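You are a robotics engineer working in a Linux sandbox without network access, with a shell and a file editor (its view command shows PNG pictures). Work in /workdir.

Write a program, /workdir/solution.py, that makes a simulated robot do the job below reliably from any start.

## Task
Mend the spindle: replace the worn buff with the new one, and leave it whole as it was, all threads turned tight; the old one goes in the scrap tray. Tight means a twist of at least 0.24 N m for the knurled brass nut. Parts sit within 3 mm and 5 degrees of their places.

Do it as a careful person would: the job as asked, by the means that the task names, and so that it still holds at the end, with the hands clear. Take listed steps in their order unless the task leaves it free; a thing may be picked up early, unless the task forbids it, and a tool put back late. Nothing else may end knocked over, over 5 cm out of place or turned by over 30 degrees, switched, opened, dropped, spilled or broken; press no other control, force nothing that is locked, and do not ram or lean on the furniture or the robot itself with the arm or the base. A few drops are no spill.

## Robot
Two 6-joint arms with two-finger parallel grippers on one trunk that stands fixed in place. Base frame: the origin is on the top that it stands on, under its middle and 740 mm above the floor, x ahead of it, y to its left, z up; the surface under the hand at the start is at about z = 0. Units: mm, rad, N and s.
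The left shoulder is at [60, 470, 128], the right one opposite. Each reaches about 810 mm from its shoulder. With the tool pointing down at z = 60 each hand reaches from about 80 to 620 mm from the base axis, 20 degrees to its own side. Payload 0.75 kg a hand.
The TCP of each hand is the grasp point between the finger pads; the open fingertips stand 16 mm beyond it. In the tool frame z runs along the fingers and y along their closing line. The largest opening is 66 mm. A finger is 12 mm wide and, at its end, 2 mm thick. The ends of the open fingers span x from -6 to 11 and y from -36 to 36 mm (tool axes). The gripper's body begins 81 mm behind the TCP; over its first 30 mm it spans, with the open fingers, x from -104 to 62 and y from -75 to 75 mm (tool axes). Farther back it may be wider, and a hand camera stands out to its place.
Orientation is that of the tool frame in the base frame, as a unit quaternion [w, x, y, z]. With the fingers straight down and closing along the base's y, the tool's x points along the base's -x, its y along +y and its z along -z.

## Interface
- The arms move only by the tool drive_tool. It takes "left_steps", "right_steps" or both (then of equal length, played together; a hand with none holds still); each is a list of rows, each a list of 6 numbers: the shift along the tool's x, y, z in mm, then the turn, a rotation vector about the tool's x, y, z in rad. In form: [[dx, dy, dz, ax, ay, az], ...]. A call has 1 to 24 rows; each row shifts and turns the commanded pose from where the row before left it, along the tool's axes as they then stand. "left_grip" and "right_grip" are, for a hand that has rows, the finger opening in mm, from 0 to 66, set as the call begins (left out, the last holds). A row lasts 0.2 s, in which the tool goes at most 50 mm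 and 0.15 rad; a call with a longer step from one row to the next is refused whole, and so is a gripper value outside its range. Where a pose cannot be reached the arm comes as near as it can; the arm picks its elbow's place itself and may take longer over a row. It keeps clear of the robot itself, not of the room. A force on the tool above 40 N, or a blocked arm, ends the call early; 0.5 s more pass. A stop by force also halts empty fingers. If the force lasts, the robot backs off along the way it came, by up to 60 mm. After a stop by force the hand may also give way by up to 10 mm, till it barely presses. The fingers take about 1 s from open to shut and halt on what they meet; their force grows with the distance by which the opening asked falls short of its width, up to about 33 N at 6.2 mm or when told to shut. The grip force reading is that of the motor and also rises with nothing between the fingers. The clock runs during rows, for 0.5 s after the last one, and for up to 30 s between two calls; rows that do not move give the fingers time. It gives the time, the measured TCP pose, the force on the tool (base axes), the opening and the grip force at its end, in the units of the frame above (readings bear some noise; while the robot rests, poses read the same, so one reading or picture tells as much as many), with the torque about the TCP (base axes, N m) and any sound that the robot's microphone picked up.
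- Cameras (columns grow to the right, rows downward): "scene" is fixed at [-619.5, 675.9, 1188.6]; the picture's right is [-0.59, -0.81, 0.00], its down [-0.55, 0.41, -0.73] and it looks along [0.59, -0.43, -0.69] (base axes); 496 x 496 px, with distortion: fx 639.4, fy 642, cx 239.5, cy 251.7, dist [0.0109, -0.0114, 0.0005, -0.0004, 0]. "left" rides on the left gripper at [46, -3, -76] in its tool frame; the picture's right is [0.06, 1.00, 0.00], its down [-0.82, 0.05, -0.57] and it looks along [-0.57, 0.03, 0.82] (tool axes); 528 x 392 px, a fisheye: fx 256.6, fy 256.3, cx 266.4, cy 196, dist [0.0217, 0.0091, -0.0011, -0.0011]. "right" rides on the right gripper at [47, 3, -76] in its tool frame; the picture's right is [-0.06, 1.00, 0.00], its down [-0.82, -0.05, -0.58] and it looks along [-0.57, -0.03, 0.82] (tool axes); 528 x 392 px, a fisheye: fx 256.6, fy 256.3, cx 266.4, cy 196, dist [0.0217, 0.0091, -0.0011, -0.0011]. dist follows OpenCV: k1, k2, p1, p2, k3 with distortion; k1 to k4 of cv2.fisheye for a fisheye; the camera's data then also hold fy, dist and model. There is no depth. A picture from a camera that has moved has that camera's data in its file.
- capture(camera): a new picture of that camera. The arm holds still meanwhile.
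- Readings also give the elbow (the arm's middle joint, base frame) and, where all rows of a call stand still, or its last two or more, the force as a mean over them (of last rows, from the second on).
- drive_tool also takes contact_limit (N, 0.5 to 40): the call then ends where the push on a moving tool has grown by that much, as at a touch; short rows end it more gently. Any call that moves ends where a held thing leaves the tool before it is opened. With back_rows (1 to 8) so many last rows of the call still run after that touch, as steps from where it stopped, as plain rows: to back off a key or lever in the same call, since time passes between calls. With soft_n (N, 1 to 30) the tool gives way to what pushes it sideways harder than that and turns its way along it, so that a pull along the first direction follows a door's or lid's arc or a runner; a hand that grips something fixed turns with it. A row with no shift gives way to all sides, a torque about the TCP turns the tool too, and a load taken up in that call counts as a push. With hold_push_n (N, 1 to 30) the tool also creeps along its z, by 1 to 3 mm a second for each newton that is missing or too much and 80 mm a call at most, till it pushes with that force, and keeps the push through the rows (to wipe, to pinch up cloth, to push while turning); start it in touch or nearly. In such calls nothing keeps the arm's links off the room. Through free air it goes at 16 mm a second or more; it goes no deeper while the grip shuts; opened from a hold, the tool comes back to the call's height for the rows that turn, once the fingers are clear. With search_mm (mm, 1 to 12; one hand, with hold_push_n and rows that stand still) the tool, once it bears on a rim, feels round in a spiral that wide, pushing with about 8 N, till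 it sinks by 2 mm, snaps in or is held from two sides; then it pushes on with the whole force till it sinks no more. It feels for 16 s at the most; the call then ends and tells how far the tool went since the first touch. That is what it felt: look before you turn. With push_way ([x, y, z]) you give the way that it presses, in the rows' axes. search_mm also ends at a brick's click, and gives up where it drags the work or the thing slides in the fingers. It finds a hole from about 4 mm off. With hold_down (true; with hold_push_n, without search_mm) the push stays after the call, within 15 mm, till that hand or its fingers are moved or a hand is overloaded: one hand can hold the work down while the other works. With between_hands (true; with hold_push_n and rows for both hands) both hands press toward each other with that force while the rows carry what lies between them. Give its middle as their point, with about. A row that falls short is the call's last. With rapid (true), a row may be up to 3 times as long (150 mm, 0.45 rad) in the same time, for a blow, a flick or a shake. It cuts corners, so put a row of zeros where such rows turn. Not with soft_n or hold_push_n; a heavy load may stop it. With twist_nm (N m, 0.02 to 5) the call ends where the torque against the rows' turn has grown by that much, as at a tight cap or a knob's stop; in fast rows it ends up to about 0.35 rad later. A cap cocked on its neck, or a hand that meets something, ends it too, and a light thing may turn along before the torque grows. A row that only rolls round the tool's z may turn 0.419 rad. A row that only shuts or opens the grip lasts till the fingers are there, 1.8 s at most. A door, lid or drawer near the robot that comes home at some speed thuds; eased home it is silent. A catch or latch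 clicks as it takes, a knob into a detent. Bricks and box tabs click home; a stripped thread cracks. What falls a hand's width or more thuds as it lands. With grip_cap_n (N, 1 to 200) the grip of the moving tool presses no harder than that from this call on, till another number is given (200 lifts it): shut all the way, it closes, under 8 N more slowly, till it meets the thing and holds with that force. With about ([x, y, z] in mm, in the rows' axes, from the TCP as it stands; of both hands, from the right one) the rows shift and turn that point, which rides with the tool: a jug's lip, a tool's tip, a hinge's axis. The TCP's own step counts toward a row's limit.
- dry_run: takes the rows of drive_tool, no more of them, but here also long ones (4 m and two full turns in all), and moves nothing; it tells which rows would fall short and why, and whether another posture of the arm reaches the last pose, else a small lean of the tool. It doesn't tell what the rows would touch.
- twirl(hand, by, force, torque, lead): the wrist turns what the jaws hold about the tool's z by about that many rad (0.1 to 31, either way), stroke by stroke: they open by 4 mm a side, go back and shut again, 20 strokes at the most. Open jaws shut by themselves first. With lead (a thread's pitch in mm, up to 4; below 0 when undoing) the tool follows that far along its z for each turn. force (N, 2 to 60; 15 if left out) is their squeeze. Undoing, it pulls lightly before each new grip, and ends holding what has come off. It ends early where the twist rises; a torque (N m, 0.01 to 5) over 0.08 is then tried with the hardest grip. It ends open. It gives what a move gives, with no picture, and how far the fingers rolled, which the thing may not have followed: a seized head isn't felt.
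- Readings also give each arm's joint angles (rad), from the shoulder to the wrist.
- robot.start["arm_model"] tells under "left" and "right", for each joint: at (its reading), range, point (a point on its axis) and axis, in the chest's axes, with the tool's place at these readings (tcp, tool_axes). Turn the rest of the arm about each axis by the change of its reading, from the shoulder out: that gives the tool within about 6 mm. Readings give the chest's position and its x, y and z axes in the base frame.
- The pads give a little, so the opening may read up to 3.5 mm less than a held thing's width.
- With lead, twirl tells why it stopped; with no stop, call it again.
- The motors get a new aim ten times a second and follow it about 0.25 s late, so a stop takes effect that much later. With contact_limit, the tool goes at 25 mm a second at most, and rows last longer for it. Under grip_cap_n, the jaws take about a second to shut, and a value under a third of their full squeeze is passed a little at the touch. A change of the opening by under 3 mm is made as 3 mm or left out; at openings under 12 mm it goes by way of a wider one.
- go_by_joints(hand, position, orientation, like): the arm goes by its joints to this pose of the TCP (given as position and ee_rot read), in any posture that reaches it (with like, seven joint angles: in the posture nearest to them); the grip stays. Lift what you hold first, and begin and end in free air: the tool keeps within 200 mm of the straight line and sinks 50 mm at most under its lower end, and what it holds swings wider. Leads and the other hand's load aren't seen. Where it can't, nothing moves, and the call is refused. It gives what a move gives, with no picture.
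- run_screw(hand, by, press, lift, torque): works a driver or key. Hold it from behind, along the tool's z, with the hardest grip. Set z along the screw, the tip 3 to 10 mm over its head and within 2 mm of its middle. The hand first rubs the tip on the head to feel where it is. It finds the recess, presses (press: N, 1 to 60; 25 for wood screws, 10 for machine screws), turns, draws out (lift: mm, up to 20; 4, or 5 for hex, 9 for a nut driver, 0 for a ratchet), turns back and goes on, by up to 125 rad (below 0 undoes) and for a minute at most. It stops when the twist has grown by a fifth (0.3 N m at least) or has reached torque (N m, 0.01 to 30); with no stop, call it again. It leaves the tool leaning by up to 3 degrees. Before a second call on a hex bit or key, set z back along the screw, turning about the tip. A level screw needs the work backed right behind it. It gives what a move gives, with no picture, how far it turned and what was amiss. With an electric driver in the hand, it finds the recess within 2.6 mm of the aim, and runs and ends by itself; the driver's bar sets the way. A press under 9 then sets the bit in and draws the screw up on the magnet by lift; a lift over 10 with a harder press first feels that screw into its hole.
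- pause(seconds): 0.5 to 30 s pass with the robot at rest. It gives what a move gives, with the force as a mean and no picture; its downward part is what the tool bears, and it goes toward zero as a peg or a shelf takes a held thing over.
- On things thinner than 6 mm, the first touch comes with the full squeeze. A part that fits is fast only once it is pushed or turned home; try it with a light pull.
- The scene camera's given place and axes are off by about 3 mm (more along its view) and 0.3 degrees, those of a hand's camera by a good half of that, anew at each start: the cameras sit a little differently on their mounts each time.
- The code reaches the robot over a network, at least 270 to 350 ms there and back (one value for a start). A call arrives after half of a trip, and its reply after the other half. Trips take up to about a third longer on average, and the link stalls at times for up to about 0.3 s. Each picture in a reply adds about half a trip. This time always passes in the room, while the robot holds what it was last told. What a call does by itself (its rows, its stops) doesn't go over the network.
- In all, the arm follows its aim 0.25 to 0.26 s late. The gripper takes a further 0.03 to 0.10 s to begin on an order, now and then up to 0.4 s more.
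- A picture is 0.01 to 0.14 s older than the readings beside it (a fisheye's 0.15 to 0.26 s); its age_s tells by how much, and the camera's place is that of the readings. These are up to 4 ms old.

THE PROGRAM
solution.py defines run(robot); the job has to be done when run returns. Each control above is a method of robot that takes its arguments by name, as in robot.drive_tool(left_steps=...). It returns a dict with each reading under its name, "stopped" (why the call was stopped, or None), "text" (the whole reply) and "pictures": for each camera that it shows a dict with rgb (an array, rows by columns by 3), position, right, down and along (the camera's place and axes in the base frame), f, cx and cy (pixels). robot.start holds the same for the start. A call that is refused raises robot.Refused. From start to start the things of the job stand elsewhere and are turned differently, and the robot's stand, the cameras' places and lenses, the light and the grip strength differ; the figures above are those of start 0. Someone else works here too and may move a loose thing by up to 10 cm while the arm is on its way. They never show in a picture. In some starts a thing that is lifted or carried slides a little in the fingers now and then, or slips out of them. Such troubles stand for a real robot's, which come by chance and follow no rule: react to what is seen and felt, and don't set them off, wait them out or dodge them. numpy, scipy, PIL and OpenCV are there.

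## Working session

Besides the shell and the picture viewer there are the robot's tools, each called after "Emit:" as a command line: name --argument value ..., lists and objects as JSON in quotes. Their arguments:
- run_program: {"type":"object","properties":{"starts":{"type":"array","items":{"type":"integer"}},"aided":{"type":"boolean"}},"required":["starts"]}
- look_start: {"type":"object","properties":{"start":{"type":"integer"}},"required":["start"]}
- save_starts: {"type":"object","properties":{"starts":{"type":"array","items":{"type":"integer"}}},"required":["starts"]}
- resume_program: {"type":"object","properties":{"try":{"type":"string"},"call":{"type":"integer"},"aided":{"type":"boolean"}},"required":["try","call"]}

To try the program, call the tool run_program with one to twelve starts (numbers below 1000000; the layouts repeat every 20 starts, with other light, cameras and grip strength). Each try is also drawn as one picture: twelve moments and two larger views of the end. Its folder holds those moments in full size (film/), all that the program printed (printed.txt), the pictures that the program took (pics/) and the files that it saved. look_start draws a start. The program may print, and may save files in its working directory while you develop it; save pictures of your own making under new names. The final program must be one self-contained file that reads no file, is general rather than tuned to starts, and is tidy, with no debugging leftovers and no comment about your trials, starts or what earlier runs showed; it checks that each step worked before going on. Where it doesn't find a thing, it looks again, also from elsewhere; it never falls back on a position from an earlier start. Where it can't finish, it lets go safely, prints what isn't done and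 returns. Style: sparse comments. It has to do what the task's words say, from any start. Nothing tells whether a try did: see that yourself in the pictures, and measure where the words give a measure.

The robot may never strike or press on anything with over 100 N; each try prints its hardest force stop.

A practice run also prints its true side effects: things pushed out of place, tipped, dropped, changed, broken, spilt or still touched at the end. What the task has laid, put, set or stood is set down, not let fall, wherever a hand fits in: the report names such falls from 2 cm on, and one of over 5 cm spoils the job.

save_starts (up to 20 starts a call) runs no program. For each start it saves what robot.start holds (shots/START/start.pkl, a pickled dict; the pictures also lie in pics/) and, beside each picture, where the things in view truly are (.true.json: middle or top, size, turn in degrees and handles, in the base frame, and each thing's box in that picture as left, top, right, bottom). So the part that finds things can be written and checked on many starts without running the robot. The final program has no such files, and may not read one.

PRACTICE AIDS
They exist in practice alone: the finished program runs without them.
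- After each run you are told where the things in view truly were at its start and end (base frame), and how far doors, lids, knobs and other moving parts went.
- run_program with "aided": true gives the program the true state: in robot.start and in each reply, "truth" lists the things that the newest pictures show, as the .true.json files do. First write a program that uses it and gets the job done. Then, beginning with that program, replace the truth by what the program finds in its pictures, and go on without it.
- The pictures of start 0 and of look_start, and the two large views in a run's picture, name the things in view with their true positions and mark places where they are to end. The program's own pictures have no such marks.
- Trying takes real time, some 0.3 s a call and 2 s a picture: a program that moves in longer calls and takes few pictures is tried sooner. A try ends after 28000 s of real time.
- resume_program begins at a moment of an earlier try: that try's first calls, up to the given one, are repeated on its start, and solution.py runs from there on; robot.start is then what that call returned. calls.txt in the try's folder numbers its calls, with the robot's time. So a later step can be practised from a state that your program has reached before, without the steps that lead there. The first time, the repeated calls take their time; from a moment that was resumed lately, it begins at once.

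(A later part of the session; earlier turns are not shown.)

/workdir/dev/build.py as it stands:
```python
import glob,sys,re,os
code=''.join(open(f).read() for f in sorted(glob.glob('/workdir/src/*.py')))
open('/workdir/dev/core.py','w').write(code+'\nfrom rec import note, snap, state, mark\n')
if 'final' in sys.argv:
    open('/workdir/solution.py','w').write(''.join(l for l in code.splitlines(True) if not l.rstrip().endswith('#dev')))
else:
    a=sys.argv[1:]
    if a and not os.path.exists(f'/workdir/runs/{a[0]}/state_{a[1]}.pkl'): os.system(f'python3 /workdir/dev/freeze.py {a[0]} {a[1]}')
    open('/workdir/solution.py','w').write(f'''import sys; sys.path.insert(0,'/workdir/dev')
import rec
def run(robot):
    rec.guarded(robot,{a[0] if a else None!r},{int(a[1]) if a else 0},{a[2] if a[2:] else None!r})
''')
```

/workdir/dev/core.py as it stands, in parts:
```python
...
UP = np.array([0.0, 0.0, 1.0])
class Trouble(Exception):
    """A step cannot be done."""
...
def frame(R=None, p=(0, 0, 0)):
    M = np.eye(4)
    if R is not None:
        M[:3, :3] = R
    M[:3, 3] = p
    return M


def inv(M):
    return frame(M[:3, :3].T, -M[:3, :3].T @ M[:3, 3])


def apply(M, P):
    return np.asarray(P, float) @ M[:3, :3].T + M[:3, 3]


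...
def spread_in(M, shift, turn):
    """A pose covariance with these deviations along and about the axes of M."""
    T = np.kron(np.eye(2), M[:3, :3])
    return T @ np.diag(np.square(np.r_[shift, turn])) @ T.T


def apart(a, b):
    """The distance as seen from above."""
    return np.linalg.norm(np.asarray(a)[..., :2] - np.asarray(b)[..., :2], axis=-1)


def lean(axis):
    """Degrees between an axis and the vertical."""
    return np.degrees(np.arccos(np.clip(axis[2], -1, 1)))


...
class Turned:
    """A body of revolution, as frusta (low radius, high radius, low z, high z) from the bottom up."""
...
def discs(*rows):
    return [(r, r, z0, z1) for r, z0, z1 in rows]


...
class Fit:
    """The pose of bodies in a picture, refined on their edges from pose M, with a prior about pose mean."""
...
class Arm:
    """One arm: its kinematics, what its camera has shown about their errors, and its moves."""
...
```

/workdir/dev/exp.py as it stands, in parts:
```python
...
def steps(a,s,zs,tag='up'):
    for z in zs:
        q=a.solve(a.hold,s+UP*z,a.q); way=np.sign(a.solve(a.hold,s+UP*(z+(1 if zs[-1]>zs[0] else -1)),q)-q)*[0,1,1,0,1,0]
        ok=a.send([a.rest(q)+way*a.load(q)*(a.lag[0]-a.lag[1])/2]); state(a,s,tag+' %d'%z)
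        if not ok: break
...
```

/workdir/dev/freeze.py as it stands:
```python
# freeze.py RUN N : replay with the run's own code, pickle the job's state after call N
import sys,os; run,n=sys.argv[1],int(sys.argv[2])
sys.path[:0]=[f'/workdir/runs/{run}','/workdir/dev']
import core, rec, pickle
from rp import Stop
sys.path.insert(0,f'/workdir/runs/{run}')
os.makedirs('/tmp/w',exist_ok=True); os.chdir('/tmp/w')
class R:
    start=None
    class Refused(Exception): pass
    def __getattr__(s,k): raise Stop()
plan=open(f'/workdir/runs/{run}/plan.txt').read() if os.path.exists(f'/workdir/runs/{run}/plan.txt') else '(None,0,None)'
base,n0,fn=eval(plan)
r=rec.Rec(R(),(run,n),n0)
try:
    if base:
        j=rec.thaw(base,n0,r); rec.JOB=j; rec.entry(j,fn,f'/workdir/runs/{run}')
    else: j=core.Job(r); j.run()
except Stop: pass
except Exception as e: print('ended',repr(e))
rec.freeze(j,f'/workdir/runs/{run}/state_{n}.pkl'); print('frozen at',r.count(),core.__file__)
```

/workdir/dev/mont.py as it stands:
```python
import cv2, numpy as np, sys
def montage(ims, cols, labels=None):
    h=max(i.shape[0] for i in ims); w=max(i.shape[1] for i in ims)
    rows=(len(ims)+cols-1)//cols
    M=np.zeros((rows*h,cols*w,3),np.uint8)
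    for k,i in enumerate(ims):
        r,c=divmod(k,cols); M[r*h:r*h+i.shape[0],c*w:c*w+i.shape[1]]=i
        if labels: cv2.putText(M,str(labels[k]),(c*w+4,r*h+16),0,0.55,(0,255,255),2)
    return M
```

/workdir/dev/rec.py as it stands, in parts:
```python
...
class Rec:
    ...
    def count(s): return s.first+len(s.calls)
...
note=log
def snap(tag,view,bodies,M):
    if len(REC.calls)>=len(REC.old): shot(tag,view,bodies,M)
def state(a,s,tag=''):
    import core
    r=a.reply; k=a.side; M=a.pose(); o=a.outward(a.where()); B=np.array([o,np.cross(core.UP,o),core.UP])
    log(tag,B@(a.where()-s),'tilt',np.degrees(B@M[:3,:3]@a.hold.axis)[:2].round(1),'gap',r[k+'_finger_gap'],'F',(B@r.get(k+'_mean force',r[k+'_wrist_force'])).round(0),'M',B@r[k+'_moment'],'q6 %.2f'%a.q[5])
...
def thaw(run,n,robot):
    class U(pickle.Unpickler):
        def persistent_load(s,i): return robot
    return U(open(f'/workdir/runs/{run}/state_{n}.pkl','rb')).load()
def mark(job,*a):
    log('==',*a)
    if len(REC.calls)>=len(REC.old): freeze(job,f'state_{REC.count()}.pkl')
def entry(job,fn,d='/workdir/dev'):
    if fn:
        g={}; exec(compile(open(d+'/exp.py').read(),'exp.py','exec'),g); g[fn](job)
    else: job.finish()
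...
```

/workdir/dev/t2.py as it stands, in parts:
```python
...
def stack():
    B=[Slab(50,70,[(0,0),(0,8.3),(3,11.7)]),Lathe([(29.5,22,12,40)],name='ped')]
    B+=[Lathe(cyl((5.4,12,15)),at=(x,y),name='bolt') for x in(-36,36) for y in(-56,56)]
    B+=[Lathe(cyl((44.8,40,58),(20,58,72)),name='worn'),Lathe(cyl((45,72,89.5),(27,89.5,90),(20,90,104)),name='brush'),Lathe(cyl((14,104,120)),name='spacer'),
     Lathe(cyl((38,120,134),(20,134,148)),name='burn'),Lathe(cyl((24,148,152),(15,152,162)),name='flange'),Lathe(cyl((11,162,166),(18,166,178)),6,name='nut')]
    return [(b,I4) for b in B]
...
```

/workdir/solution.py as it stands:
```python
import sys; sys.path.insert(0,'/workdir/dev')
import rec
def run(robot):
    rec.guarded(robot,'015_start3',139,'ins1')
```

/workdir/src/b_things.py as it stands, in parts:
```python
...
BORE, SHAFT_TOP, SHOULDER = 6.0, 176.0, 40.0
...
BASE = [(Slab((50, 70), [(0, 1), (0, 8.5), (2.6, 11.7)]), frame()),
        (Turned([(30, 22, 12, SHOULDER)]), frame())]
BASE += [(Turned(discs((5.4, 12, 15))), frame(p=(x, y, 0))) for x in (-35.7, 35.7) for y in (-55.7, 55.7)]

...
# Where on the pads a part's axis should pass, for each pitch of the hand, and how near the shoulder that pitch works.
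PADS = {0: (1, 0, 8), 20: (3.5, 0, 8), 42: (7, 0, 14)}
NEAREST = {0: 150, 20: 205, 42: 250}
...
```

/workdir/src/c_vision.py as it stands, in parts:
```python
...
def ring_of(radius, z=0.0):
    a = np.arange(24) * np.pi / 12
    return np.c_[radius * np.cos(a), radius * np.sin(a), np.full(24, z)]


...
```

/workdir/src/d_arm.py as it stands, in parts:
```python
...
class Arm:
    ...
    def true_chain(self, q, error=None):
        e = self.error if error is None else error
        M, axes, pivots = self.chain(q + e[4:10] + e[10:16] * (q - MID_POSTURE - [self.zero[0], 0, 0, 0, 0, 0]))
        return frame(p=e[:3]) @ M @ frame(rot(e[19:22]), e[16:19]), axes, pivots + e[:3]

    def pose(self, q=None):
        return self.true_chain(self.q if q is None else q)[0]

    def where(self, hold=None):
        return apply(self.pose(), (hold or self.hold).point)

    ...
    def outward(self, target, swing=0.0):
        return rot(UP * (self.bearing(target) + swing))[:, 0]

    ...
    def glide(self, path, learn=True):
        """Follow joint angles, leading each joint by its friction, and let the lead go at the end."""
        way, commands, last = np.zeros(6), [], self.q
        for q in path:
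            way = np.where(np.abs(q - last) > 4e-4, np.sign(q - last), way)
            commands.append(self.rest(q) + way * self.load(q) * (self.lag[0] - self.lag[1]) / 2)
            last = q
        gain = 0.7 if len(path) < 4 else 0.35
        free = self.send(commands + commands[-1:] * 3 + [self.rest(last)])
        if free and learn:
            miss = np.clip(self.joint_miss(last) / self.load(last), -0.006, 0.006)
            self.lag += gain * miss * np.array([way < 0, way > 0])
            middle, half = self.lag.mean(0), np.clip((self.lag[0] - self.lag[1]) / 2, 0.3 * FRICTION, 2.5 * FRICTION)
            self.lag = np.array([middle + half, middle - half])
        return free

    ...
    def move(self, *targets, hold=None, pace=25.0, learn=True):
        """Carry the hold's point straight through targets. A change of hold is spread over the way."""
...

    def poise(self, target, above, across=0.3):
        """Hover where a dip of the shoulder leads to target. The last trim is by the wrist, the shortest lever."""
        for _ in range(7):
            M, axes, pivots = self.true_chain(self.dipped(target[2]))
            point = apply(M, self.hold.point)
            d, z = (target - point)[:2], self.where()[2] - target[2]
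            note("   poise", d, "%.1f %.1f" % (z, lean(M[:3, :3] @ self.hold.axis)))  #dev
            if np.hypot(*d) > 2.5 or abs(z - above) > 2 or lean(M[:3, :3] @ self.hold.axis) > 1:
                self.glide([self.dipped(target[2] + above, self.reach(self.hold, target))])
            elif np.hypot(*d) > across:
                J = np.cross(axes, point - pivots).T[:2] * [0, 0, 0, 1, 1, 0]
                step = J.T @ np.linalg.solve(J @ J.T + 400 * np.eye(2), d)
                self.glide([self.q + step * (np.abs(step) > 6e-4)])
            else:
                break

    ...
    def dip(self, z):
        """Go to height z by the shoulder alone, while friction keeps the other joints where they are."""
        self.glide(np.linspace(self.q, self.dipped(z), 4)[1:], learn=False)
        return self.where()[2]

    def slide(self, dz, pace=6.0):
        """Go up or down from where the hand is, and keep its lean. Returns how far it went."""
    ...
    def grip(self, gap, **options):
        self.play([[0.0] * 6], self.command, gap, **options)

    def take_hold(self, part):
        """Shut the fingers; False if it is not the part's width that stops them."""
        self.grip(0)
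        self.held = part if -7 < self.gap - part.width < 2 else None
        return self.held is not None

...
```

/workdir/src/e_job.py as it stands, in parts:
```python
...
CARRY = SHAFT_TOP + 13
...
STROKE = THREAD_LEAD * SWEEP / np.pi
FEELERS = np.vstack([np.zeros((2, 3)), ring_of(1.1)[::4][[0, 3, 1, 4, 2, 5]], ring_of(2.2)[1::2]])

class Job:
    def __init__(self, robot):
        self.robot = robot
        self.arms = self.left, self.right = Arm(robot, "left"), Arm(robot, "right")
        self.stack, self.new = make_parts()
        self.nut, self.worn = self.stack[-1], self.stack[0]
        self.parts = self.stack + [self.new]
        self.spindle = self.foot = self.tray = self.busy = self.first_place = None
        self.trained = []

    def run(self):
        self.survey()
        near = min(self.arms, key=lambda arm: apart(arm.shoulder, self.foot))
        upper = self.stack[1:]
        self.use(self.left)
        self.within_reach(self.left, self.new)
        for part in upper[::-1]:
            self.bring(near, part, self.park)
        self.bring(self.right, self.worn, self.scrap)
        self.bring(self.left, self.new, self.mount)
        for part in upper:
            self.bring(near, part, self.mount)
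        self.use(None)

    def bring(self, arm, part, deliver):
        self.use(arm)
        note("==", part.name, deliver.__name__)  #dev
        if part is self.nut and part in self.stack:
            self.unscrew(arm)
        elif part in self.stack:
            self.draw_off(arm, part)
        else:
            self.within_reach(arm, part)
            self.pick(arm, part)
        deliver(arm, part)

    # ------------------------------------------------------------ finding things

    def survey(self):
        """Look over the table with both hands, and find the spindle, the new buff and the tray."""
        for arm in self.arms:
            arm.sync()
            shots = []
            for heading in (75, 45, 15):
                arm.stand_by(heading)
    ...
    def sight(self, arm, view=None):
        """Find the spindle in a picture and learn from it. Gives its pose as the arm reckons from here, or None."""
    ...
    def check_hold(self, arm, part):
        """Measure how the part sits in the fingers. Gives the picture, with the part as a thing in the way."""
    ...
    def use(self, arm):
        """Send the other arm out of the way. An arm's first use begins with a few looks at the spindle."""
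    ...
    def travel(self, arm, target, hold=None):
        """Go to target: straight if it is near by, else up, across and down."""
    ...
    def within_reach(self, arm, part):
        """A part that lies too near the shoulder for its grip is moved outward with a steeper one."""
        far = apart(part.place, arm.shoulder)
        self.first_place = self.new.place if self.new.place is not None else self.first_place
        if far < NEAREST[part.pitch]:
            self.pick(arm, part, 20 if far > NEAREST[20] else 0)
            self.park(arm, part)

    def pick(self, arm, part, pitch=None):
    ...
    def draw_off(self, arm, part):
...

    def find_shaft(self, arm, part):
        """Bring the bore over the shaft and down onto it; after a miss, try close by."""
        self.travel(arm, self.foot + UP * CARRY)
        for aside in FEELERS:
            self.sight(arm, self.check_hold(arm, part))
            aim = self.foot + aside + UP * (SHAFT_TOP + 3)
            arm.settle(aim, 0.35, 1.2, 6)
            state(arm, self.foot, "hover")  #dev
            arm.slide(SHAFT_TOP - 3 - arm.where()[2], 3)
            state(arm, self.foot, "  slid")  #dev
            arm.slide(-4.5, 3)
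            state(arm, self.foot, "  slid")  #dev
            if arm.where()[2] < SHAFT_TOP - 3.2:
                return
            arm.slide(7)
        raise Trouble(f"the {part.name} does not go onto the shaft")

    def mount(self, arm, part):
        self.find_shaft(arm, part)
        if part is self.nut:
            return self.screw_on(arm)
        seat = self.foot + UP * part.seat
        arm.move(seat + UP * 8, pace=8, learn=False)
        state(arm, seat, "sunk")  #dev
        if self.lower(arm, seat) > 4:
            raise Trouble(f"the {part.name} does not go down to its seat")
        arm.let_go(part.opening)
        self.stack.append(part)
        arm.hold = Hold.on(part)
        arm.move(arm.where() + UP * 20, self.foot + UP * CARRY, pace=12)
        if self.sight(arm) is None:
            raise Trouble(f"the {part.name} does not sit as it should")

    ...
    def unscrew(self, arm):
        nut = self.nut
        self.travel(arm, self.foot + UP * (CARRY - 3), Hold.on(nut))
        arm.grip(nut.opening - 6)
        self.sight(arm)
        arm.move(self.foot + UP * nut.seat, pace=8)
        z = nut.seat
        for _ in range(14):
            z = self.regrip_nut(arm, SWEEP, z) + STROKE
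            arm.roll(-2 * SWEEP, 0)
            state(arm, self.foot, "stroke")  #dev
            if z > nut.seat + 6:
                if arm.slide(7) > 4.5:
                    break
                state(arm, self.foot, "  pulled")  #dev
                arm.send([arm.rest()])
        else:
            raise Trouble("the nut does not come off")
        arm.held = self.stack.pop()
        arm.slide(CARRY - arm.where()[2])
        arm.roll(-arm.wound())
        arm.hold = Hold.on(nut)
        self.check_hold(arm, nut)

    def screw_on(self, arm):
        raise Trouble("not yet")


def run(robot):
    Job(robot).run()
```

```bash
cd /workdir && cut -c1-150 runs/016_start3/trace.txt | sed 's/ q6.*//'
```

```text
[141 266s] held burnisher 0.94/235 [-1.44  0.01  0.59] [ 0.12 -0.78 -0.04] gap 35.0
[141 266s] sight 0.77/311 [ 0.81 -1.08 -0.45] q45 [0.03 1.14] 0
[141 266s]    poise [-0.54  1.21] 5.8 0.3
[142 269s]    poise [ 0.04 -0.43] 5.3 0.6
[143 271s]    poise [0.41 0.79] 5.4 0.5
[144 272s]    poise [ 0.91 -0.42] 4.8 0.7
[145 274s]    poise [ 0.06 -0.07] 4.9 0.5
[145 274s] hover 0 0 [ -0.69  -0.05 179.91] tilt [-0.2  0.1] gap 35.0 F [ 1. -0.  1.] M [-0.03  0.06  0.03]
[146 277s]   dip 173 [  0.    -0.25 170.45] tilt [1.2 0.1] gap 35.0 F [ 2. -0.  1.] M [-0.03  0.09  0.01]
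[147 279s]   dip 170 [ -0.55  -0.37 170.35] tilt [1.3 0.2] gap 35.0 F [-1. -1. -1.] M [-0.02 -0.08 -0.01]
[148 281s]   dip 167 [ -0.55  -0.24 166.03] tilt [2.  0.2] gap 35.0 F [ 0.  1. -0.] M [-0.04  0.06 -0.05]
[150 285s]    poise [-0.34  0.45] 7.4 1.1
[151 287s]    poise [-0.24  0.33] 3.3 0.1
[152 289s]    poise [ 0.69 -1.84] 2.8 0.6
[153 291s]    poise [-0.68  0.54] 5.0 0.1
[154 293s]    poise [-0.21  0.5 ] 5.0 0.2
[155 295s]    poise [-0.34  0.34] 4.9 0.1
[156 296s]    poise [ 0.22 -1.79] 4.6 0.5
[157 298s] hover 0 0 [ -0.23  -0.05 180.11] tilt [-0.6  0. ] gap 35.0 F [ 1. -1. -2.] M [0.   0.01 0.02]
[158 301s]   dip 173 [  0.3    0.04 172.66] tilt [0.5 0.1] gap 35.0 F [-1.  0. -1.] M [-0.07  0.02  0.01]
[159 303s]   dip 170 [  0.14  -0.02 168.35] tilt [ 1.1 -0. ] gap 35.0 F [-1. -1. -2.] M [-0.04 -0.09 -0.01]
[160 305s]   dip 167 [  0.05  -0.03 166.95] tilt [ 1.4 -0. ] gap 35.0 F [ 1. -0. -0.] M [-0.06  0.04 -0.04]
[162 309s]    poise [-0.04  0.05] 7.1 1.1
[163 311s]    poise [0.19 0.8 ] 5.2 0.2
[164 313s]    poise [-0.34  0.54] 5.2 0.1
[165 315s]    poise [-0.23  0.43] 5.1 0.1
[166 317s]    poise [ 0.54 -0.63] 4.9 0.4
[167 319s]    poise [-0.4   0.59] 5.2 0.0
[168 321s]    poise [ 0.59 -1.85] 4.6 0.6
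[169 322s] hover 0.7 0 [ -0.34  -0.56 180.1 ] tilt [-0.4  0.1] gap 35.0 F [-0. -1. -1.] M [0.01 0.07 0.02]
[170 325s]   dip 173 [  0.42  -0.74 171.65] tilt [0.8 0.2] gap 35.0 F [-0. -1. -2.] M [-0.03  0.01  0.05]
[171 327s]   dip 170 [  0.42  -0.19 168.84] tilt [1.3 0.2] gap 35.0 F [ 0. -0. -2.] M [0.02 0.02 0.04]
[172 329s]   dip 167 [  0.56  -0.02 164.83] tilt [1.9 0. ] gap 35.0 F [ 0. -1. -2.] M [-0.06 -0.05  0.02]
[175 334s] held burnisher 0.95/235 [ 0.53 -0.02 -0.28] [ 0.02  1.33 -0.01] gap 35.0
[175 334s] sight 0.76/309 [ 0.38 -0.68 -1.2 ] q45 [0.03 1.16] 0
[175 334s]    poise [-0.67  1.08] 8.7 2.3
[176 336s]    poise [-0.26 -0.51] 4.7 0.2
[177 338s]    poise [-0.86  0.6 ] 5.3 0.4
[178 340s]    poise [ 1.28 -1.09] 4.3 0.4
[179 342s]    poise [ 0.2  -0.42] 5.2 0.2
[180 344s]    poise [-0.07 -0.26] 6.0 0.2
[180 344s] hover 0 0.7 [ -0.93   0.84 180.96] tilt [-0.8  0.1] gap 35.0 F [-2. -1. -1.] M [-0.03  0.01  0.02]
[181 346s]   dip 173 [  1.3    1.24 175.92] tilt [-0.1  0.1] gap 35.0 F [-1. -1. -0.] M [-0.05 -0.09 -0.03]
[182 348s]   dip 170 [  4.43   1.03 174.63] tilt [-0.2  0.1] gap 35.0 F [ 1. -1.  1.] M [-0.03  0.03  0.  ]
[183 351s]   dip 167 [  7.03  -0.14 172.49] tilt [0.  0.4] gap 35.2 F [-0. -1.  2.] M [-0.01  0.07  0.04]
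[185 355s]    poise [-3.76  3.19] 11.2 1.0
[186 357s]    poise [-0.28  0.98] 5.6 0.2
[187 359s]    poise [ 0.33 -0.81] 4.7 0.4
[188 361s]    poise [-0.34  1.24] 5.7 0.1
[189 363s]    poise [ 0.4  -0.75] 5.1 0.4
[190 364s]    poise [0.44 0.49] 5.5 0.1
[191 366s]    poise [-0.06  0.17] 5.5 0.2
[191 366s] hover -1.2 0 [ -1.69  -0.05 180.5 ] tilt [-0.7 -0.2] gap 35.2 F [ 1.  0. -1.] M [-0.04 -0.02 -0.01]
[192 369s]   dip 173 [  0.32  -0.7  177.17] tilt [-0.4 -0. ] gap 35.2 F [ 1. -1.  2.] M [0.   0.03 0.05]
[193 371s]   dip 170 [  2.12  -0.71 176.36] tilt [-0.4  0. ] gap 35.2 F [0. 1. 2.] M [ 0.   -0.02 -0.04]
[194 373s]   dip 167 [  5.29  -0.01 168.79] tilt [0.6 0.2] gap 35.2 F [ 2.  1. -0.] M [ 0.08 -0.11  0.05]
[196 378s]    poise [-1.74  0.42] 9.4 1.3
[197 379s]    poise [-0.57  0.72] 5.3 0.2
[198 381s]    poise [ 0.95 -0.56] 4.6 0.6
[199 383s]    poise [-0.26 -0.09] 5.2 0.3
[199 383s] hover 0 -1.2 [ -0.59  -0.96 180.15] tilt [-0.5  0.1] gap 35.0 F [ 0.  0. -1.] M [-0.03  0.07 -0.03]
[200 385s]   dip 173 [  0.65  -1.13 176.63] tilt [-0.1  0.2] gap 35.0 F [1. 0. 1.] M [-0.01  0.   -0.01]
[201 388s]   dip 170 [  3.08  -0.61 175.92] tilt [-0.2  0.3] gap 35.2 F [-0.  0.  2.] M [ 0.06 -0.1   0.04]
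[202 390s]   dip 167 [  4.26  -0.23 167.95] tilt [0.9 0.4] gap 35.2 F [1. 1. 0.] M [0.06 0.07 0.03]
[205 394s] held burnisher 0.94/225 [ 3.58  0.01 -3.32] [-0.03 11.53  0.04] gap 35.0
[205 394s] sight 0.73/309 [ 0.88 -0.38 -1.21] q45 [0.03 1.13] 0
[205 394s]    poise [ 1.66 -3.73] 11.9 12.9
[206 397s]    poise [ 1.26 -0.67] 3.5 0.1
[207 399s]    poise [-0.34  0.3 ] 4.4 0.4
[208 401s]    poise [ 0.33 -0.38] 3.9 0.1
[209 403s]    poise [ 0.33 -0.26] 4.1 0.1
[210 404s]    poise [-0.6  -0.14] 4.6 0.4
[211 406s]    poise [0.1  0.17] 4.5 0.3
[211 406s] hover 2 0 [  1.57  -0.19 179.48] tilt [-0.8 -0.2] gap 35.0 F [ 1. -0.  0.] M [-0.01  0.05  0.01]
[212 409s]   dip 173 [  3.35  -0.17 176.45] tilt [-0.5 -0.2] gap 35.2 F [-0. -0.  1.] M [-0.05  0.04 -0.02]
[213 411s]   dip 170 [  6.22   0.13 176.17] tilt [-0.6 -0.2] gap 35.2 F [-1.  0.  2.] M [-0.04  0.01  0.01]
[214 413s]   dip 167 [  9.84   0.15 175.85] tilt [-0.6 -0.1] gap 35.4 F [-2. -1.  5.] M [-0.03  0.04 -0.02]
[215 415s] END
```

```bash
cd /workdir/dev && cat > t17.py <<'E'
import sys,os; run='016_start3'
sys.path[:0]=[f'/workdir/runs/{run}','/workdir/dev']
import core, rec; from core import *
os.chdir('/tmp/w')
class R:
    start=None
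    class Refused(Exception): pass
r=rec.Rec(R(),(run,999),139); j=rec.thaw('015_start3',139,r)
s0=Arm.send; np.set_printoptions(precision=1,floatmode='fixed',sign=' ')
def send(self,c,**k):
    q0=self.q.copy(); ok=s0(self,c,**k)
    if 141<r.count()<170 or 175<r.count()<181: print(r.count(),'lead',1e3*(c[-2]-q0),'rest',1e3*(c[-1]-q0),'moved',1e3*(self.q-q0))
    return ok
Arm.send=send
rec.entry(j,'ins1',f'/workdir/runs/{run}'); print(j.left.lag*1e3)
E
python3 t17.py; cd ..; python3 - <<'E'
import sys,cv2; sys.path.insert(0,'dev')
from mont import montage
cv2.imwrite('view/a.png',montage([cv2.resize(cv2.imread(f'runs/016_start3/ov/{n}.jpg'),None,fx=2,fy=2) for n in ('0141_s','0175_s')],2,['']*3))
E
```

```text
Traceback (most recent call last):
  File "/workdir/dev/t17.py", line 8, in <module>
    r=rec.Rec(R(),(run,999),139); j=rec.thaw('015_start3',139,r)
  File "/workdir/dev/rec.py", line 9, in __init__
    s.start,old=pickle.load(open(f'/workdir/runs/{replay[0]}/calls.pkl','rb')); s.old=old[:replay[1]-first]
                            ~~~~^^^^^^^^^^^^^^^^^^^^^^^^^^^^^^^^^^^^^^^^^^^^^
FileNotFoundError: [Errno 2] No such file or directory: '/workdir/runs/<function run at 0x7fc52ef04a40>/calls.pkl'
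```

View /workdir/view/a.png

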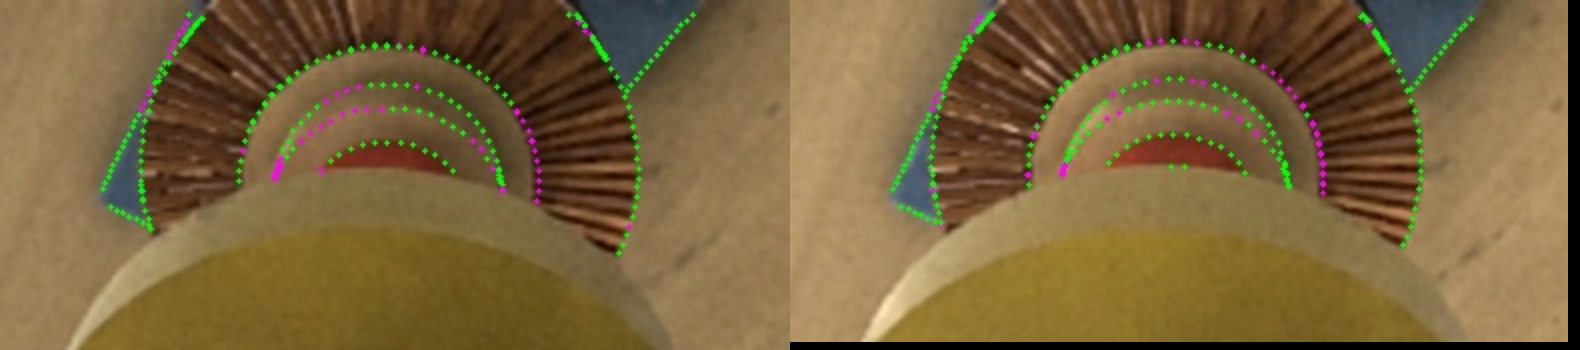

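```bash
cd /workdir/dev && sed -i "s/run='016_start3'/RUN='016_start3'/; s/{run}/{RUN}/g; s/(run,999)/(RUN,999)/" t17.py && python3 t17.py
```

```text
142 lead [ -0.0 -12.7 -10.6  -0.2   8.9   0.0] rest [ -0.0 -12.7 -10.6  -0.2   6.4   0.0] moved [ 0.1 -1.3  2.0 -1.7  4.9  3.3]
143 lead [ -0.0 -12.7 -10.6   3.8  -3.6   0.0] rest [ -0.0 -12.7 -10.6   0.6  -0.9   0.0] moved [ 0.3  1.3 -1.3  3.7 -2.2 -0.8]
144 lead [ -0.0 -12.7 -10.6  -6.9   5.8   0.0] rest [ -0.0 -12.7 -10.6  -4.7   3.2   0.0] moved [-0.5 -0.5  1.6  0.4  3.6 -2.1]
145 lead [ -0.0 -12.7 -10.6  -8.9  -5.2   0.0] rest [ -0.0 -12.7 -10.6  -5.3  -3.1   0.0] moved [ 0.6  0.3 -0.2 -3.9 -2.8  2.0]
146 lead [ -0.0  12.1 -10.6  -2.2   0.3   0.0] rest [ -0.0   3.5 -10.6  -2.2   0.3   0.0] moved [ 0.6 22.1  0.2 -0.1  1.6 -1.0]
147 lead [ -0.0 -11.9 -10.6  -2.2   0.3   0.0] rest [ -0.0 -11.9 -10.6  -2.2   0.3   0.0] moved [-0.3 -0.4  0.5  1.0  1.9 -0.4]
148 lead [ -0.0   3.6 -10.6  -2.2   0.3   0.0] rest [ -0.0  -5.1 -10.6  -2.2   0.3   0.0] moved [-0.3 10.1 -0.1  0.0  2.0 -1.0]
149 lead [ -0.0 -54.4 -10.6  -2.2   0.3   0.0] rest [ -0.0 -45.9 -10.6  -2.2   0.3   0.0] moved [ -0.4 -26.8  -1.3   0.1  -0.4  -1.5]
150 lead [  6.5 -22.7 -33.8  -7.5  15.9   5.4] rest [  0.9 -14.2 -28.4  -4.3  13.5   2.4] moved [  0.1  -1.0 -13.3  -1.0  10.1   3.5]
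151 lead [  6.9 -31.1  17.4  -7.3 -28.6  -4.1] rest [  1.1 -22.5  10.5  -3.8 -25.1  -1.4] moved [  1.4  -3.4  19.4  -2.7 -24.1   0.5]
152 lead [  0.0 -15.1 -11.0  -2.1   6.7  -0.9] rest [  0.0 -15.1 -11.0  -2.1   2.4  -0.9] moved [ 0.0 -0.3 -0.1 -1.1 10.4  1.3]
153 lead [ -6.2 -31.9   0.3   3.6 -16.4  -7.0] rest [ -0.6 -21.1  -7.7   0.6 -14.2  -3.8] moved [ -3.0  -4.1   1.1   6.2 -13.4  -9.3]
154 lead [  0.9 -15.7 -10.3   0.1   4.2   1.2] rest [  0.9 -15.7 -10.3  -1.7   2.3   1.2] moved [ 0.3  0.3 -0.7  1.1  2.0  1.0]
155 lead [  0.9 -15.7 -10.3  -3.1   4.2   1.2] rest [  0.9 -15.7 -10.3  -3.1   1.7   1.2] moved [ 0.4  0.3 -0.2 -1.8  0.7  0.8]
156 lead [  0.9 -15.8 -10.3  -0.5   5.0   1.2] rest [  0.9 -15.8 -10.3  -2.5   1.9   1.2] moved [-0.2 -0.9  0.1 -2.1  9.1 -1.1]
157 lead [  0.9 -15.7 -10.3   3.9 -10.9   1.2] rest [  0.9 -15.7 -10.3   0.9  -9.7   1.2] moved [ 0.6  0.6 -0.5  2.0 -8.3  1.5]
158 lead [  0.9  12.6 -10.3  -1.8  -1.9   1.2] rest [  0.9   0.9 -10.3  -1.8  -1.9   1.2] moved [ 0.1 17.5 -0.0 -0.5  1.5 -0.6]
159 lead [  0.9   2.0 -10.3  -1.8  -1.9   1.2] rest [  0.9  -9.7 -10.3  -1.8  -1.9   1.2] moved [ 0.8  8.4  2.0 -1.2  0.0 -0.7]
160 lead [  0.9  -1.1 -10.3  -1.8  -1.9   1.2] rest [  0.9 -12.9 -10.3  -1.8  -1.9   1.2] moved [ 0.7  4.0 -1.3 -1.5  2.6  2.0]
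161 lead [  0.9 -58.3 -10.3  -1.8  -1.9   1.2] rest [  0.9 -46.7 -10.3  -1.8  -1.9   1.2] moved [ -0.8 -28.3  -0.3  -0.5  -3.9  -3.1]
162 lead [  1.2   1.2 -43.2   2.7  25.8   8.9] rest [  1.2 -10.5 -34.3  -0.7  24.6   7.8] moved [  0.8   7.3 -20.5   0.1  23.6  10.9]
163 lead [ -4.3 -36.2  19.4   3.3 -29.4  -5.5] rest [  0.5 -25.3   9.3  -0.4 -27.2  -4.6] moved [ -1.0  -6.6  17.2   4.9 -24.3  -7.8]
164 lead [  1.1 -17.2 -10.2  -7.6   4.0   0.9] rest [  1.1 -17.2 -10.2  -5.3   1.1   0.9] moved [ 0.9  0.2 -0.3 -4.6  0.3  1.8]
165 lead [  1.1 -17.2 -10.2  -2.0   5.8   0.9] rest [  1.1 -17.2 -10.2  -2.0   2.1   0.9] moved [ 0.1 -0.4  0.8 -0.0 -0.4  0.1]
166 lead [  1.1 -17.2 -10.2  -2.0   7.3   0.9] rest [  1.1 -17.2 -10.2  -2.0   2.5   0.9] moved [-1.1 -0.3 -0.1  3.0  5.7 -0.6]
167 lead [  1.1 -17.2 -10.2  -4.5  -8.1   0.9] rest [  1.1 -17.2 -10.2  -2.8  -4.5   0.9] moved [ 0.0  0.2  0.2 -1.1 -6.8 -0.8]
168 lead [  1.1 -17.2 -10.2  -1.9   5.8   0.9] rest [  1.1 -17.2 -10.2  -1.9   3.4   0.9] moved [-0.6  0.2 -0.8 -0.3 12.4  0.7]
169 lead [  1.1 -17.2 -10.2   1.3 -11.6   0.9] rest [  1.1 -17.2 -10.2  -0.2 -10.4   0.9] moved [ 0.4 -0.2  0.0  3.4 -6.3 -1.5]
176 lead [ -4.0 -52.0  48.5  -0.2 -59.8   5.9] rest [  1.0 -40.6  36.6  -1.1 -55.8   4.1] moved [ -2.1 -25.8  51.8   2.2 -59.5   0.4]
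177 lead [  2.0 -16.2 -12.3   0.7  -3.0   2.4] rest [  2.0 -16.2 -12.3  -0.2  -0.5   2.4] moved [ 0.2  0.5 -1.4 -0.5 -3.7  1.8]
178 lead [  2.0 -16.3 -12.3   2.5   7.6   2.4] rest [  2.0 -16.3 -12.3   0.7   5.9   2.4] moved [ 0.2  0.4 -0.2  4.6 11.3  0.0]
179 lead [  2.0 -16.3 -12.3  -6.1  -8.7   2.4] rest [  2.0 -16.3 -12.3  -5.1  -7.5   2.4] moved [-0.4  0.2 -2.2 -1.9 -2.0 -2.4]
180 lead [  2.0 -16.3 -12.3  -2.7  -7.3   2.4] rest [  2.0 -16.3 -12.3  -2.7  -4.3   2.4] moved [-0.8 -1.1 -0.6  0.8 -0.4 -0.9]
[[  2.3  24.5  17.9   4.3   4.0   0.1]
 [-10.5   4.9   0.1   2.2   0.7  -7.7]]
```

```bash
cd /workdir
python3 - <<'E'
p='src/b_things.py'; s=open(p).read()
s=s.replace("PADS = {0: (1, 0, 8),","PADS = {0: (0.3, 0, 8),")
s=s.replace('''BASE += [''','''TIP = [(Turned(discs((5, SHAFT_TOP - 0.35, SHAFT_TOP - 0.15))), frame())]
BASE += [''')
open(p,'w').write(s)
p='src/d_arm.py'; s=open(p).read()
s=s.replace("        gain = 0.7 if len(path) < 4 else 0.35\n","        gain = np.array([0.3, 0.7, 0.6, 0.25, 0.25, 0.25]) * (1 if len(path) < 4 else 0.6)\n")
s=s.replace("def poise(self, target, above, across=0.3):","def poise(self, target, above, across=0.5):")
s=s.replace('''        for _ in range(7):
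            M, axes, pivots = self.true_chain(self.dipped''','''        for _ in range(6):
            M, axes, pivots = self.true_chain(self.dipped''')
s=s.replace("lean(M[:3, :3] @ self.hold.axis) > 1:\n                self.glide([self.dipped","lean(M[:3, :3] @ self.hold.axis) > 1.2:\n                self.glide([self.dipped")
s=s.replace('''        self.grip(0)
        self.held = part if -7 < self.gap - part.width < 2 else None
''','''        self.grip(part.width - 4.8 if part.soft else 0)
        self.held = part if -7 < self.gap - part.width < 2 else None
''')
open(p,'w').write(s)
p='src/e_job.py'; s=open(p).read()
a=s.index("    def run(self):"); b=s.index("    # ------------------------------------------------------------ finding things")
s=s[:a]+'''    def run(self):
        self.survey()
        near = min(self.arms, key=lambda arm: apart(arm.shoulder, self.foot))
        upper = self.stack[1:]
        self.use(self.left)
        self.within_reach(self.left, self.new)
        self.steps = [(near, part, Job.park) for part in upper[::-1]]
        self.steps += [(self.right, self.worn, Job.scrap), (self.left, self.new, Job.mount)]
        self.steps += [(near, part, Job.mount) for part in upper]
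        self.finish()

    def finish(self):
        while self.steps:
            self.bring(*self.steps[0])
            self.steps.pop(0)
        self.use(None)

    def bring(self, arm, part, deliver):
        mark(self, part.name, deliver.__name__)  #dev
        self.use(arm)
        if arm.held is part:
            pass
        elif part is self.nut and part in self.stack:
            self.unscrew(arm)
        elif part in self.stack:
            self.draw_off(arm, part)
        else:
            self.within_reach(arm, part)
            self.pick(arm, part)
        mark(self, "held")  #dev
        deliver(self, arm, part)

'''+s[b:]
s=s.replace("        self.trained = []\n","        self.trained, self.steps = [], []\n")
a=s.index("    def find_shaft(self"); b=s.index("    def mount(self")
s=s[:a]+'''    def sight_tip(self, arm, part, side):
        """Look past the held part at the shaft's tip. Gives the posture and the tip's place in the camera."""
        aside = np.cross(UP, arm.outward(self.foot)) * side * (part.radius + 16)
        self.travel(arm, self.foot + aside + UP * CARRY)
        view = self.check_hold(arm, part)
        seen = self.sight(arm, view)
        if seen is None:
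            return []
        C = inv(view.pose)
        fit = Fit(view, TIP, C @ seen, spread_in(C, (0.7, 0.7, 0.05), [0.0003] * 3), widths=(2, 1.5, 1.2))
        tip = apply(fit.pose if fit.support > 0.6 else C @ seen, UP * SHAFT_TOP)
        note("tip", "%.2f" % fit.support, apply(view.pose, tip) - apply(seen, UP * SHAFT_TOP), apply(arm.pose() @ arm.mount, tip) - self.foot)  #dev
        snap("p", view, TIP, fit.pose)  #dev
        return [(arm.q, tip)]

    def find_shaft(self, arm, part):
        """Bring the bore over the shaft and down onto it; after a miss, look again and try close by."""
        side = 1 if np.cross(arm.outward(self.foot), arm.where() - self.foot)[2] > 0 else -1
        sightings = []
        for k, aside in enumerate(FEELERS):
            sightings += self.sight_tip(arm, part, side * (-1) ** k)
            tips = [apply(arm.pose(q) @ arm.mount, tip) for q, tip in sightings] or [self.foot + UP * SHAFT_TOP]
            tip = np.mean(tips, 0)
            arm.move(tip + aside + UP * 9, pace=12)
            arm.poise(tip + aside - UP, 5)
            state(arm, tip, "hover")  #dev
            depth = tip[2] - arm.dip(tip[2] - 3.5)
            state(arm, tip, "  dip")  #dev
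            if 0.3 < depth < 2.5:
                depth = tip[2] - arm.dip(tip[2] - 5.5)
                state(arm, tip, "  dip")  #dev
            if depth >= 2.5:
                return tip
            arm.dip(tip[2] + 8)
        raise Trouble(f"the {part.name} does not go onto the shaft")

'''+s[b:]
s=s.replace('''        self.find_shaft(arm, part)
        if part is self.nut:
            return self.screw_on(arm)
        seat = self.foot + UP * part.seat
        arm.move(seat + UP * 8, pace=8, learn=False)
''','''        if part is self.nut:
            return self.screw_on(arm)
        tip = self.find_shaft(arm, part)
        seat = tip + UP * (part.seat - SHAFT_TOP)
        arm.move(seat + UP * 5, pace=6, learn=False)
''')
s=s.replace("FEELERS = np.vstack([np.zeros((2, 3)), ring_of(1.1)[::4][[0, 3, 1, 4, 2, 5]], ring_of(2.2)[1::2]])","FEELERS = np.vstack([np.zeros((3, 3)), ring_of(1.2)[::4][[0, 3, 1, 4, 2, 5]], ring_of(2.4)[1::3]])")
s=s.replace('''                if arm.slide(7) > 4.5:
                    break
''','''                if arm.slide(7) > 2 and arm.slide(7) > 2:
                    break
''')
open(p,'w').write(s)
E
python3 dev/build.py
```

```text
(no output)
```

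Emit:
run_program --starts '[3,6,17]' --aided true

```text
start 3: the program ran to its end; ended at 363 s after 171 calls; force stops 0; side effects: wp worn is still touched; picture: runs/017_start3/film.png
truly, at the start (base frame, mm): buff middle [171.0, 326.0, 16.0], turned -114.0 degrees; round horsehair brush middle [260.0, 100.0, 88.0], turned -90.0 degrees; spindle spacer middle [260.0, 100.0, 112.0], turned -90.0 degrees; felt burnisher middle [260.0, 100.0, 134.0], turned -90.0 degrees; clamping flange middle [260.0, 100.0, 155.0], turned -90.0 degrees; knurled brass nut middle [260.0, 100.0, 170.0], turned -90.0 degrees; worn buff middle [260.0, 100.0, 56.0], turned -90.0 degrees; scrap tray top [270.0, -230.0, 4.0], turned -90.0 degrees; leaflet middle [452.0, 461.0, 133.0], turned -105.0 degrees; scrap tray middle [270.0, -230.0, 18.0], turned -90.0 degrees
truly, at the end (base frame, mm): buff middle [131.0, 182.0, 16.0], turned -139.0 degrees; round horsehair brush middle [439.0, 116.0, 16.0], turned -65.0 degrees; spindle spacer middle [21.0, 148.0, 8.0], turned -122.0 degrees; felt burnisher middle [124.0, -47.0, 14.0], turned -107.0 degrees; worn buff middle [261.0, 101.0, 193.0], turned -88.0 degrees; scrap tray top [270.0, -230.0, 4.0], turned -90.0 degrees; leaflet middle [452.0, 461.0, 133.0], turned -105.0 degrees; scrap tray middle [270.0, -230.0, 18.0], turned -90.0 degrees
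FAILED Trouble('the worn buff does not come off')

start 6: the program ran to its end; ended at 347 s after 162 calls; force stops 1, the hardest at 40 N; side effects: wp worn is still touched; picture: runs/017_start6/film.png
truly, at the start (base frame, mm): buff middle [154.0, 94.0, 16.0], turned -57.0 degrees; round horsehair brush middle [310.0, 50.0, 88.0], turned -90.0 degrees; felt burnisher middle [310.0, 50.0, 134.0], turned -90.0 degrees; clamping flange middle [310.0, 50.0, 155.0], turned -90.0 degrees; knurled brass nut middle [310.0, 50.0, 170.0], turned -90.0 degrees; worn buff middle [310.0, 50.0, 56.0], turned -90.0 degrees; scrap tray top [320.0, -280.0, 4.0], turned -90.0 degrees; scrap tray middle [320.0, -280.0, 18.0], turned -90.0 degrees; leaflet middle [489.0, 301.0, 133.0], turned -92.0 degrees
truly, at the end (base frame, mm): buff middle [154.0, 94.0, 16.0], turned -57.0 degrees; round horsehair brush middle [57.0, 176.0, 16.0], turned -112.0 degrees; spindle spacer middle [273.0, 293.0, 8.0], turned -66.0 degrees; felt burnisher middle [175.0, 211.0, 14.0], turned -90.0 degrees; clamping flange middle [168.0, -24.0, 7.0], turned -100.0 degrees; knurled brass nut middle [287.0, 206.0, 8.0], turned 154.0 degrees; worn buff middle [313.0, 51.0, 196.0], turned -89.0 degrees; scrap tray top [320.0, -280.0, 4.0], turned -90.0 degrees; leaflet middle [489.0, 301.0, 133.0], turned -92.0 degrees; scrap tray middle [320.0, -280.0, 18.0], turned -90.0 degrees
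FAILED Trouble('the worn buff does not come off')

start 17: the program ran to its end; ended at 482 s after 229 calls; force stops 0; side effects: none; picture: runs/017_start17/film.png
truly, at the start (base frame, mm): buff middle [175.0, 252.0, 16.0], turned 124.0 degrees; round horsehair brush middle [310.0, -50.0, 88.0], turned -90.0 degrees; felt burnisher middle [310.0, -50.0, 134.0], turned -90.0 degrees; clamping flange middle [310.0, -50.0, 155.0], turned -90.0 degrees; knurled brass nut middle [310.0, -50.0, 170.0], turned -90.0 degrees; worn buff middle [310.0, -50.0, 56.0], turned -90.0 degrees; scrap tray top [320.0, -380.0, 4.0], turned -90.0 degrees; scrap tray middle [320.0, -380.0, 18.0], turned -90.0 degrees
truly, at the end (base frame, mm): buff middle [310.0, -50.0, 56.0], turned 130.0 degrees; round horsehair brush middle [44.0, -127.0, 16.0], turned -71.0 degrees; spindle spacer middle [210.0, -207.0, 8.0], turned -95.0 degrees; felt burnisher middle [414.0, -167.0, 14.0], turned -112.0 degrees; clamping flange middle [307.0, -206.0, 7.0], turned -110.0 degrees; knurled brass nut middle [176.0, -125.0, 8.0], turned -174.0 degrees; worn buff middle [329.0, -376.0, 20.0], turned -133.0 degrees; scrap tray top [323.0, -379.0, 4.0], turned -90.0 degrees; scrap tray middle [323.0, -379.0, 18.0], turned -90.0 degrees; leaflet middle [512.0, 142.0, 133.0], turned -93.0 degrees
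FAILED Trouble('the brush is not where it was')
```

```bash
cd /workdir && sed -n '/== flange park/,$p' runs/017_start17/trace.txt | cut -c1-175 | sed 's/ q6.*//' | grep -v '== held'
```

```text
[104 223s] == flange park
[108 231s] sight 0.81/553 [-0.03  0.04  0.68] q45 [-0.02  1.14] 0
[110 234s] sight 0.83/576 [-0.13  0.01  0.27] q45 [-0.02  1.07] 0
[111 236s] at [-0.03 -0.89  0.33] tilt [-0.1  0.2] gap 51.6 F [ 2. -0.  0.] M [0.02 0.04 0.03]
[113 241s] lifted [ -1.2   -0.22 186.08] tilt [0.4 0.1] gap 28.0 F [-2.  1. -2.] M [-0.02  0.1   0.02]
[114 241s] held flange 0.86/148 [-0.7  -0.07  0.54] [ 0.32 -0.12 -0.11] gap 28.0
[114 241s] spot [ 300. -200.    0.] room 15
[116 246s] held flange 0.88/151 [-0.07  0.07 -0.04] [-0.25 -0.37  0.09] gap 28.0
[117 249s] lowered [ 4.26 -2.86 -0.35] tilt [-0.8 -0.2] gap 27.2 F [ 2. -1.  5.] M [0.04 0.14 0.  ]
[121 254s] confirm flange 0.79/220 wood 1.00 [-0.76 -0.58  0.61] z 0.3 tilt 0.2
[121 254s] == burnisher park
[125 262s] sight 0.91/484 [ 0.41  0.14 -0.23] q45 [-0.03  1.17] 0
[127 265s] sight 0.87/514 [-0.05  0.26  0.07] q45 [-0.03  1.03] 0
[130 272s] at [-0.55  0.1  -1.93] tilt [ 0.4 -0.1] gap 62.2 F [ 0.  0. -2.] M [-0.03 -0.03 -0.06]
[132 277s] lifted [  2.06   0.06 186.83] tilt [ 0.1 -0. ] gap 35.6 F [5. 1. 2.] M [-0.03  0.03 -0.02]
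[133 277s] held burnisher 0.60/233 [-1.5  -0.3   1.32] [ 0.29  0.16 -0.1 ] gap 35.6
[133 277s] spot [ 410. -160.    0.] room 15
[135 282s] held burnisher 0.70/232 [-0.25  0.19  0.39] [-0.31 -0.19  0.11] gap 35.6
[136 285s] lowered [ 2.6  -0.42 -1.9 ] tilt [-0.6 -0. ] gap 35.6 F [-1.  1.  1.] M [-0.05 -0.04  0.04]
[140 290s] confirm burnisher 0.95/308 wood 1.00 [-1.08 -1.13  1.78] z -0.1 tilt 0.2
[140 290s] == spacer park
[144 298s] sight 0.87/634 [ 0.67  0.61 -1.38] q45 [-0.03  1.13] 0
[146 302s] sight 0.78/708 [ 0.61 -0.03 -0.7 ] q45 [-0.03  0.93] 0
[148 306s] at [0.42 0.13 0.12] tilt [ 0.  -0.1] gap 50.4 F [1. 2. 0.] M [-0.05  0.04 -0.03]
[150 312s] lifted [ -1.6   -1.04 188.28] tilt [0.3 0. ] gap 25.4 F [2. 0. 0.] M [0.06 0.09 0.04]
[151 312s] held spacer 0.94/72 [-0.18 -0.02 -1.27] [-0.02  0.34  0.01] gap 25.4
[151 312s] spot [ 205. -205.    0.] room 15
[153 317s] held spacer 0.97/74 [ 0.48 -0.01  0.97] [ 0.07 -2.15 -0.02] gap 24.8
[154 321s] lowered [ 4.91  0.66 -0.28] tilt [-1.3 -0.1] gap 24.8 F [-0.  1.  5.] M [-0.01  0.02  0.01]
[158 326s] confirm spacer 0.90/110 wood 1.00 [-0.13 -0.72 -0.05] z -0.3 tilt 0.1
[158 326s] == brush park
[162 334s] sight 0.83/578 [ 0.41  0.71 -0.82] q45 [-0.02  1.19] 0
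[164 338s] sight 0.72/708 [-0.78  0.07 -0.6 ] q45 [-0.02  0.89] 0
[166 342s] at [ 0.21 -0.86 -0.59] tilt [-0.   0.3] gap 62.0 F [-0.  1.  0.] M [0.02 0.   0.03]
[168 349s] lifted [ -1.19   0.03 184.32] tilt [0.6 0.1] gap 36.2 F [-1.  1. -3.] M [-0.05 -0.03 -0.02]
[169 349s] held brush 0.84/350 [-1.28  0.05 -0.8 ] [-0.19 -0.01  0.07] gap 36.2
[169 349s] spot [  85. -205.    0.] room 17
[171 355s] held brush 0.79/350 [-0.03 -0.01 -0.1 ] [ 0.03 -0.08 -0.01] gap 36.2
[172 359s] lowered [ 4.36 -0.14 -0.92] tilt [-1.3 -0.1] gap 36.2 F [-5.  1. 11.] M [-0.2   0.13 -0.14]
[176 363s] confirm brush 0.77/432 wood 1.00 [ 0.35  0.46 -0.33] z -1.3 tilt 0.3
[176 363s] == worn buff scrap
[180 372s] sight 0.88/128 [ 0.13 -0.38  0.46] q45 [0.01 0.61] 0
[182 376s] sight 0.80/495 [ 0.19 -0.38  0.24] q45 [0.01 0.19] 0
[183 379s] at [-1.35  0.36 -0.42] tilt [ 0.3 -0.1] gap 62.2 F [-0. -0. -1.] M [ 0.02  0.08 -0.01]
[185 387s] lifted [ -0.56  -0.04 183.93] tilt [ 0.6 -0.1] gap 37.2 F [ 0.  0. -1.] M [0.01 0.08 0.07]
[186 387s] held worn buff 0.71/262 [-0.44 -0.31  0.03] [ 0.4  -0.45 -0.36] gap 37.2
[190 396s] held worn buff 0.75/262 [-0.15  0.04  0.1 ] [-0.12 -0.11  0.1 ] gap 37.2
[191 399s] lowered [4.65 1.53 0.11] tilt [-1.1 -0. ] gap 37.2 F [-3.  1.  9.] M [-0.26  0.15 -0.14]
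[195 404s] confirm worn buff 0.89/242 wood 0.00 [ 0.22 -0.95  0.36] z 4.5 tilt 0.3
[195 404s] confirm worn buff 0.89/242 wood 0.00 [ 0.01 -0.21  0.38] z 4.5 tilt 0.3
[195 404s] == new buff mount
[201 421s] confirm new buff 0.75/270 wood 0.75 [ 0.67 -1.81 -1.05] z 0.1 tilt 0.2
[203 424s] confirm new buff 0.71/305 wood 0.61 [0.46 0.17 0.04] z 0.2 tilt 0.1
[204 426s] at [-0.52 -0.66 -0.4 ] tilt [0.  0.1] gap 61.6 F [-2.  0.  0.] M [-0.03 -0.08  0.04]
[207 430s] held new buff 0.65/269 [-0.38  0.28 -0.4 ] [ 0.07  0.2  -0.06] gap 38.8
[210 437s] held new buff 0.68/269 [-0.02 -0.04  0.08] [-0.02  0.04  0.02] gap 38.8
[210 437s] sight 0.77/205 [-0.83 -0.32  1.34] q45 [0.   0.73] 0
[210 437s] tip 0.82 [0.39 0.09 0.  ] [  0.03   0.31 176.99]
[211 441s]    poise [-3.97  0.5 ] 8.2 1.0
[212 442s]    poise [-0.09 -0.38] -0.3 0.2
[213 444s]    poise [-0.61 -0.49] 2.9 0.0
[214 446s]    poise [0.34 0.31] 3.5 0.3
[214 446s] hover [-0.16 -0.44  2.52] tilt [-0.4  0.3] gap 38.2 F [ 2.  1. -0.] M [ 0.02 -0.02  0.  ]
[215 448s]   dip [-0.4  -0.29 -2.43] tilt [0.2 0.4] gap 38.2 F [ 2.  0. -3.] M [ 0.06 -0.12  0.01]
[216 451s]   dip [-0.04 -0.29 -3.46] tilt [0.3 0.6] gap 38.2 F [ 4.  1. -0.] M [-0.02 -0.01  0.03]
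[218 458s] sunk [-0.01 -0.28  7.05] tilt [-0.   0.3] gap 37.8 F [-0.  1. -2.] M [ 0.06 -0.12  0.03]
[219 460s] lowered [-0.04  0.04 -0.94] tilt [-0.   0.2] gap 37.8 F [-9.  0.  4.] M [-0.2  -0.11 -0.07]
[223 466s] sight 0.75/142 [ 1.2  -0.36  0.53] q45 [0.01 0.74] 0
[223 466s] == brush mount
[228 480s] confirm brush 0.03/428 wood 0.83 [-1.24  0.28 -0.33] z -1.6 tilt 0.3
[228 480s] confirm brush 0.14/441 wood 0.89 [ 0.31  0.78 -0.37] z 8.4 tilt 0.2
[228 480s] FAILED Trouble('the brush is not where it was') [('run', 1257), ('run', 896), ('finish', 900), ('bring', 915), ('pick', 1088)]
```

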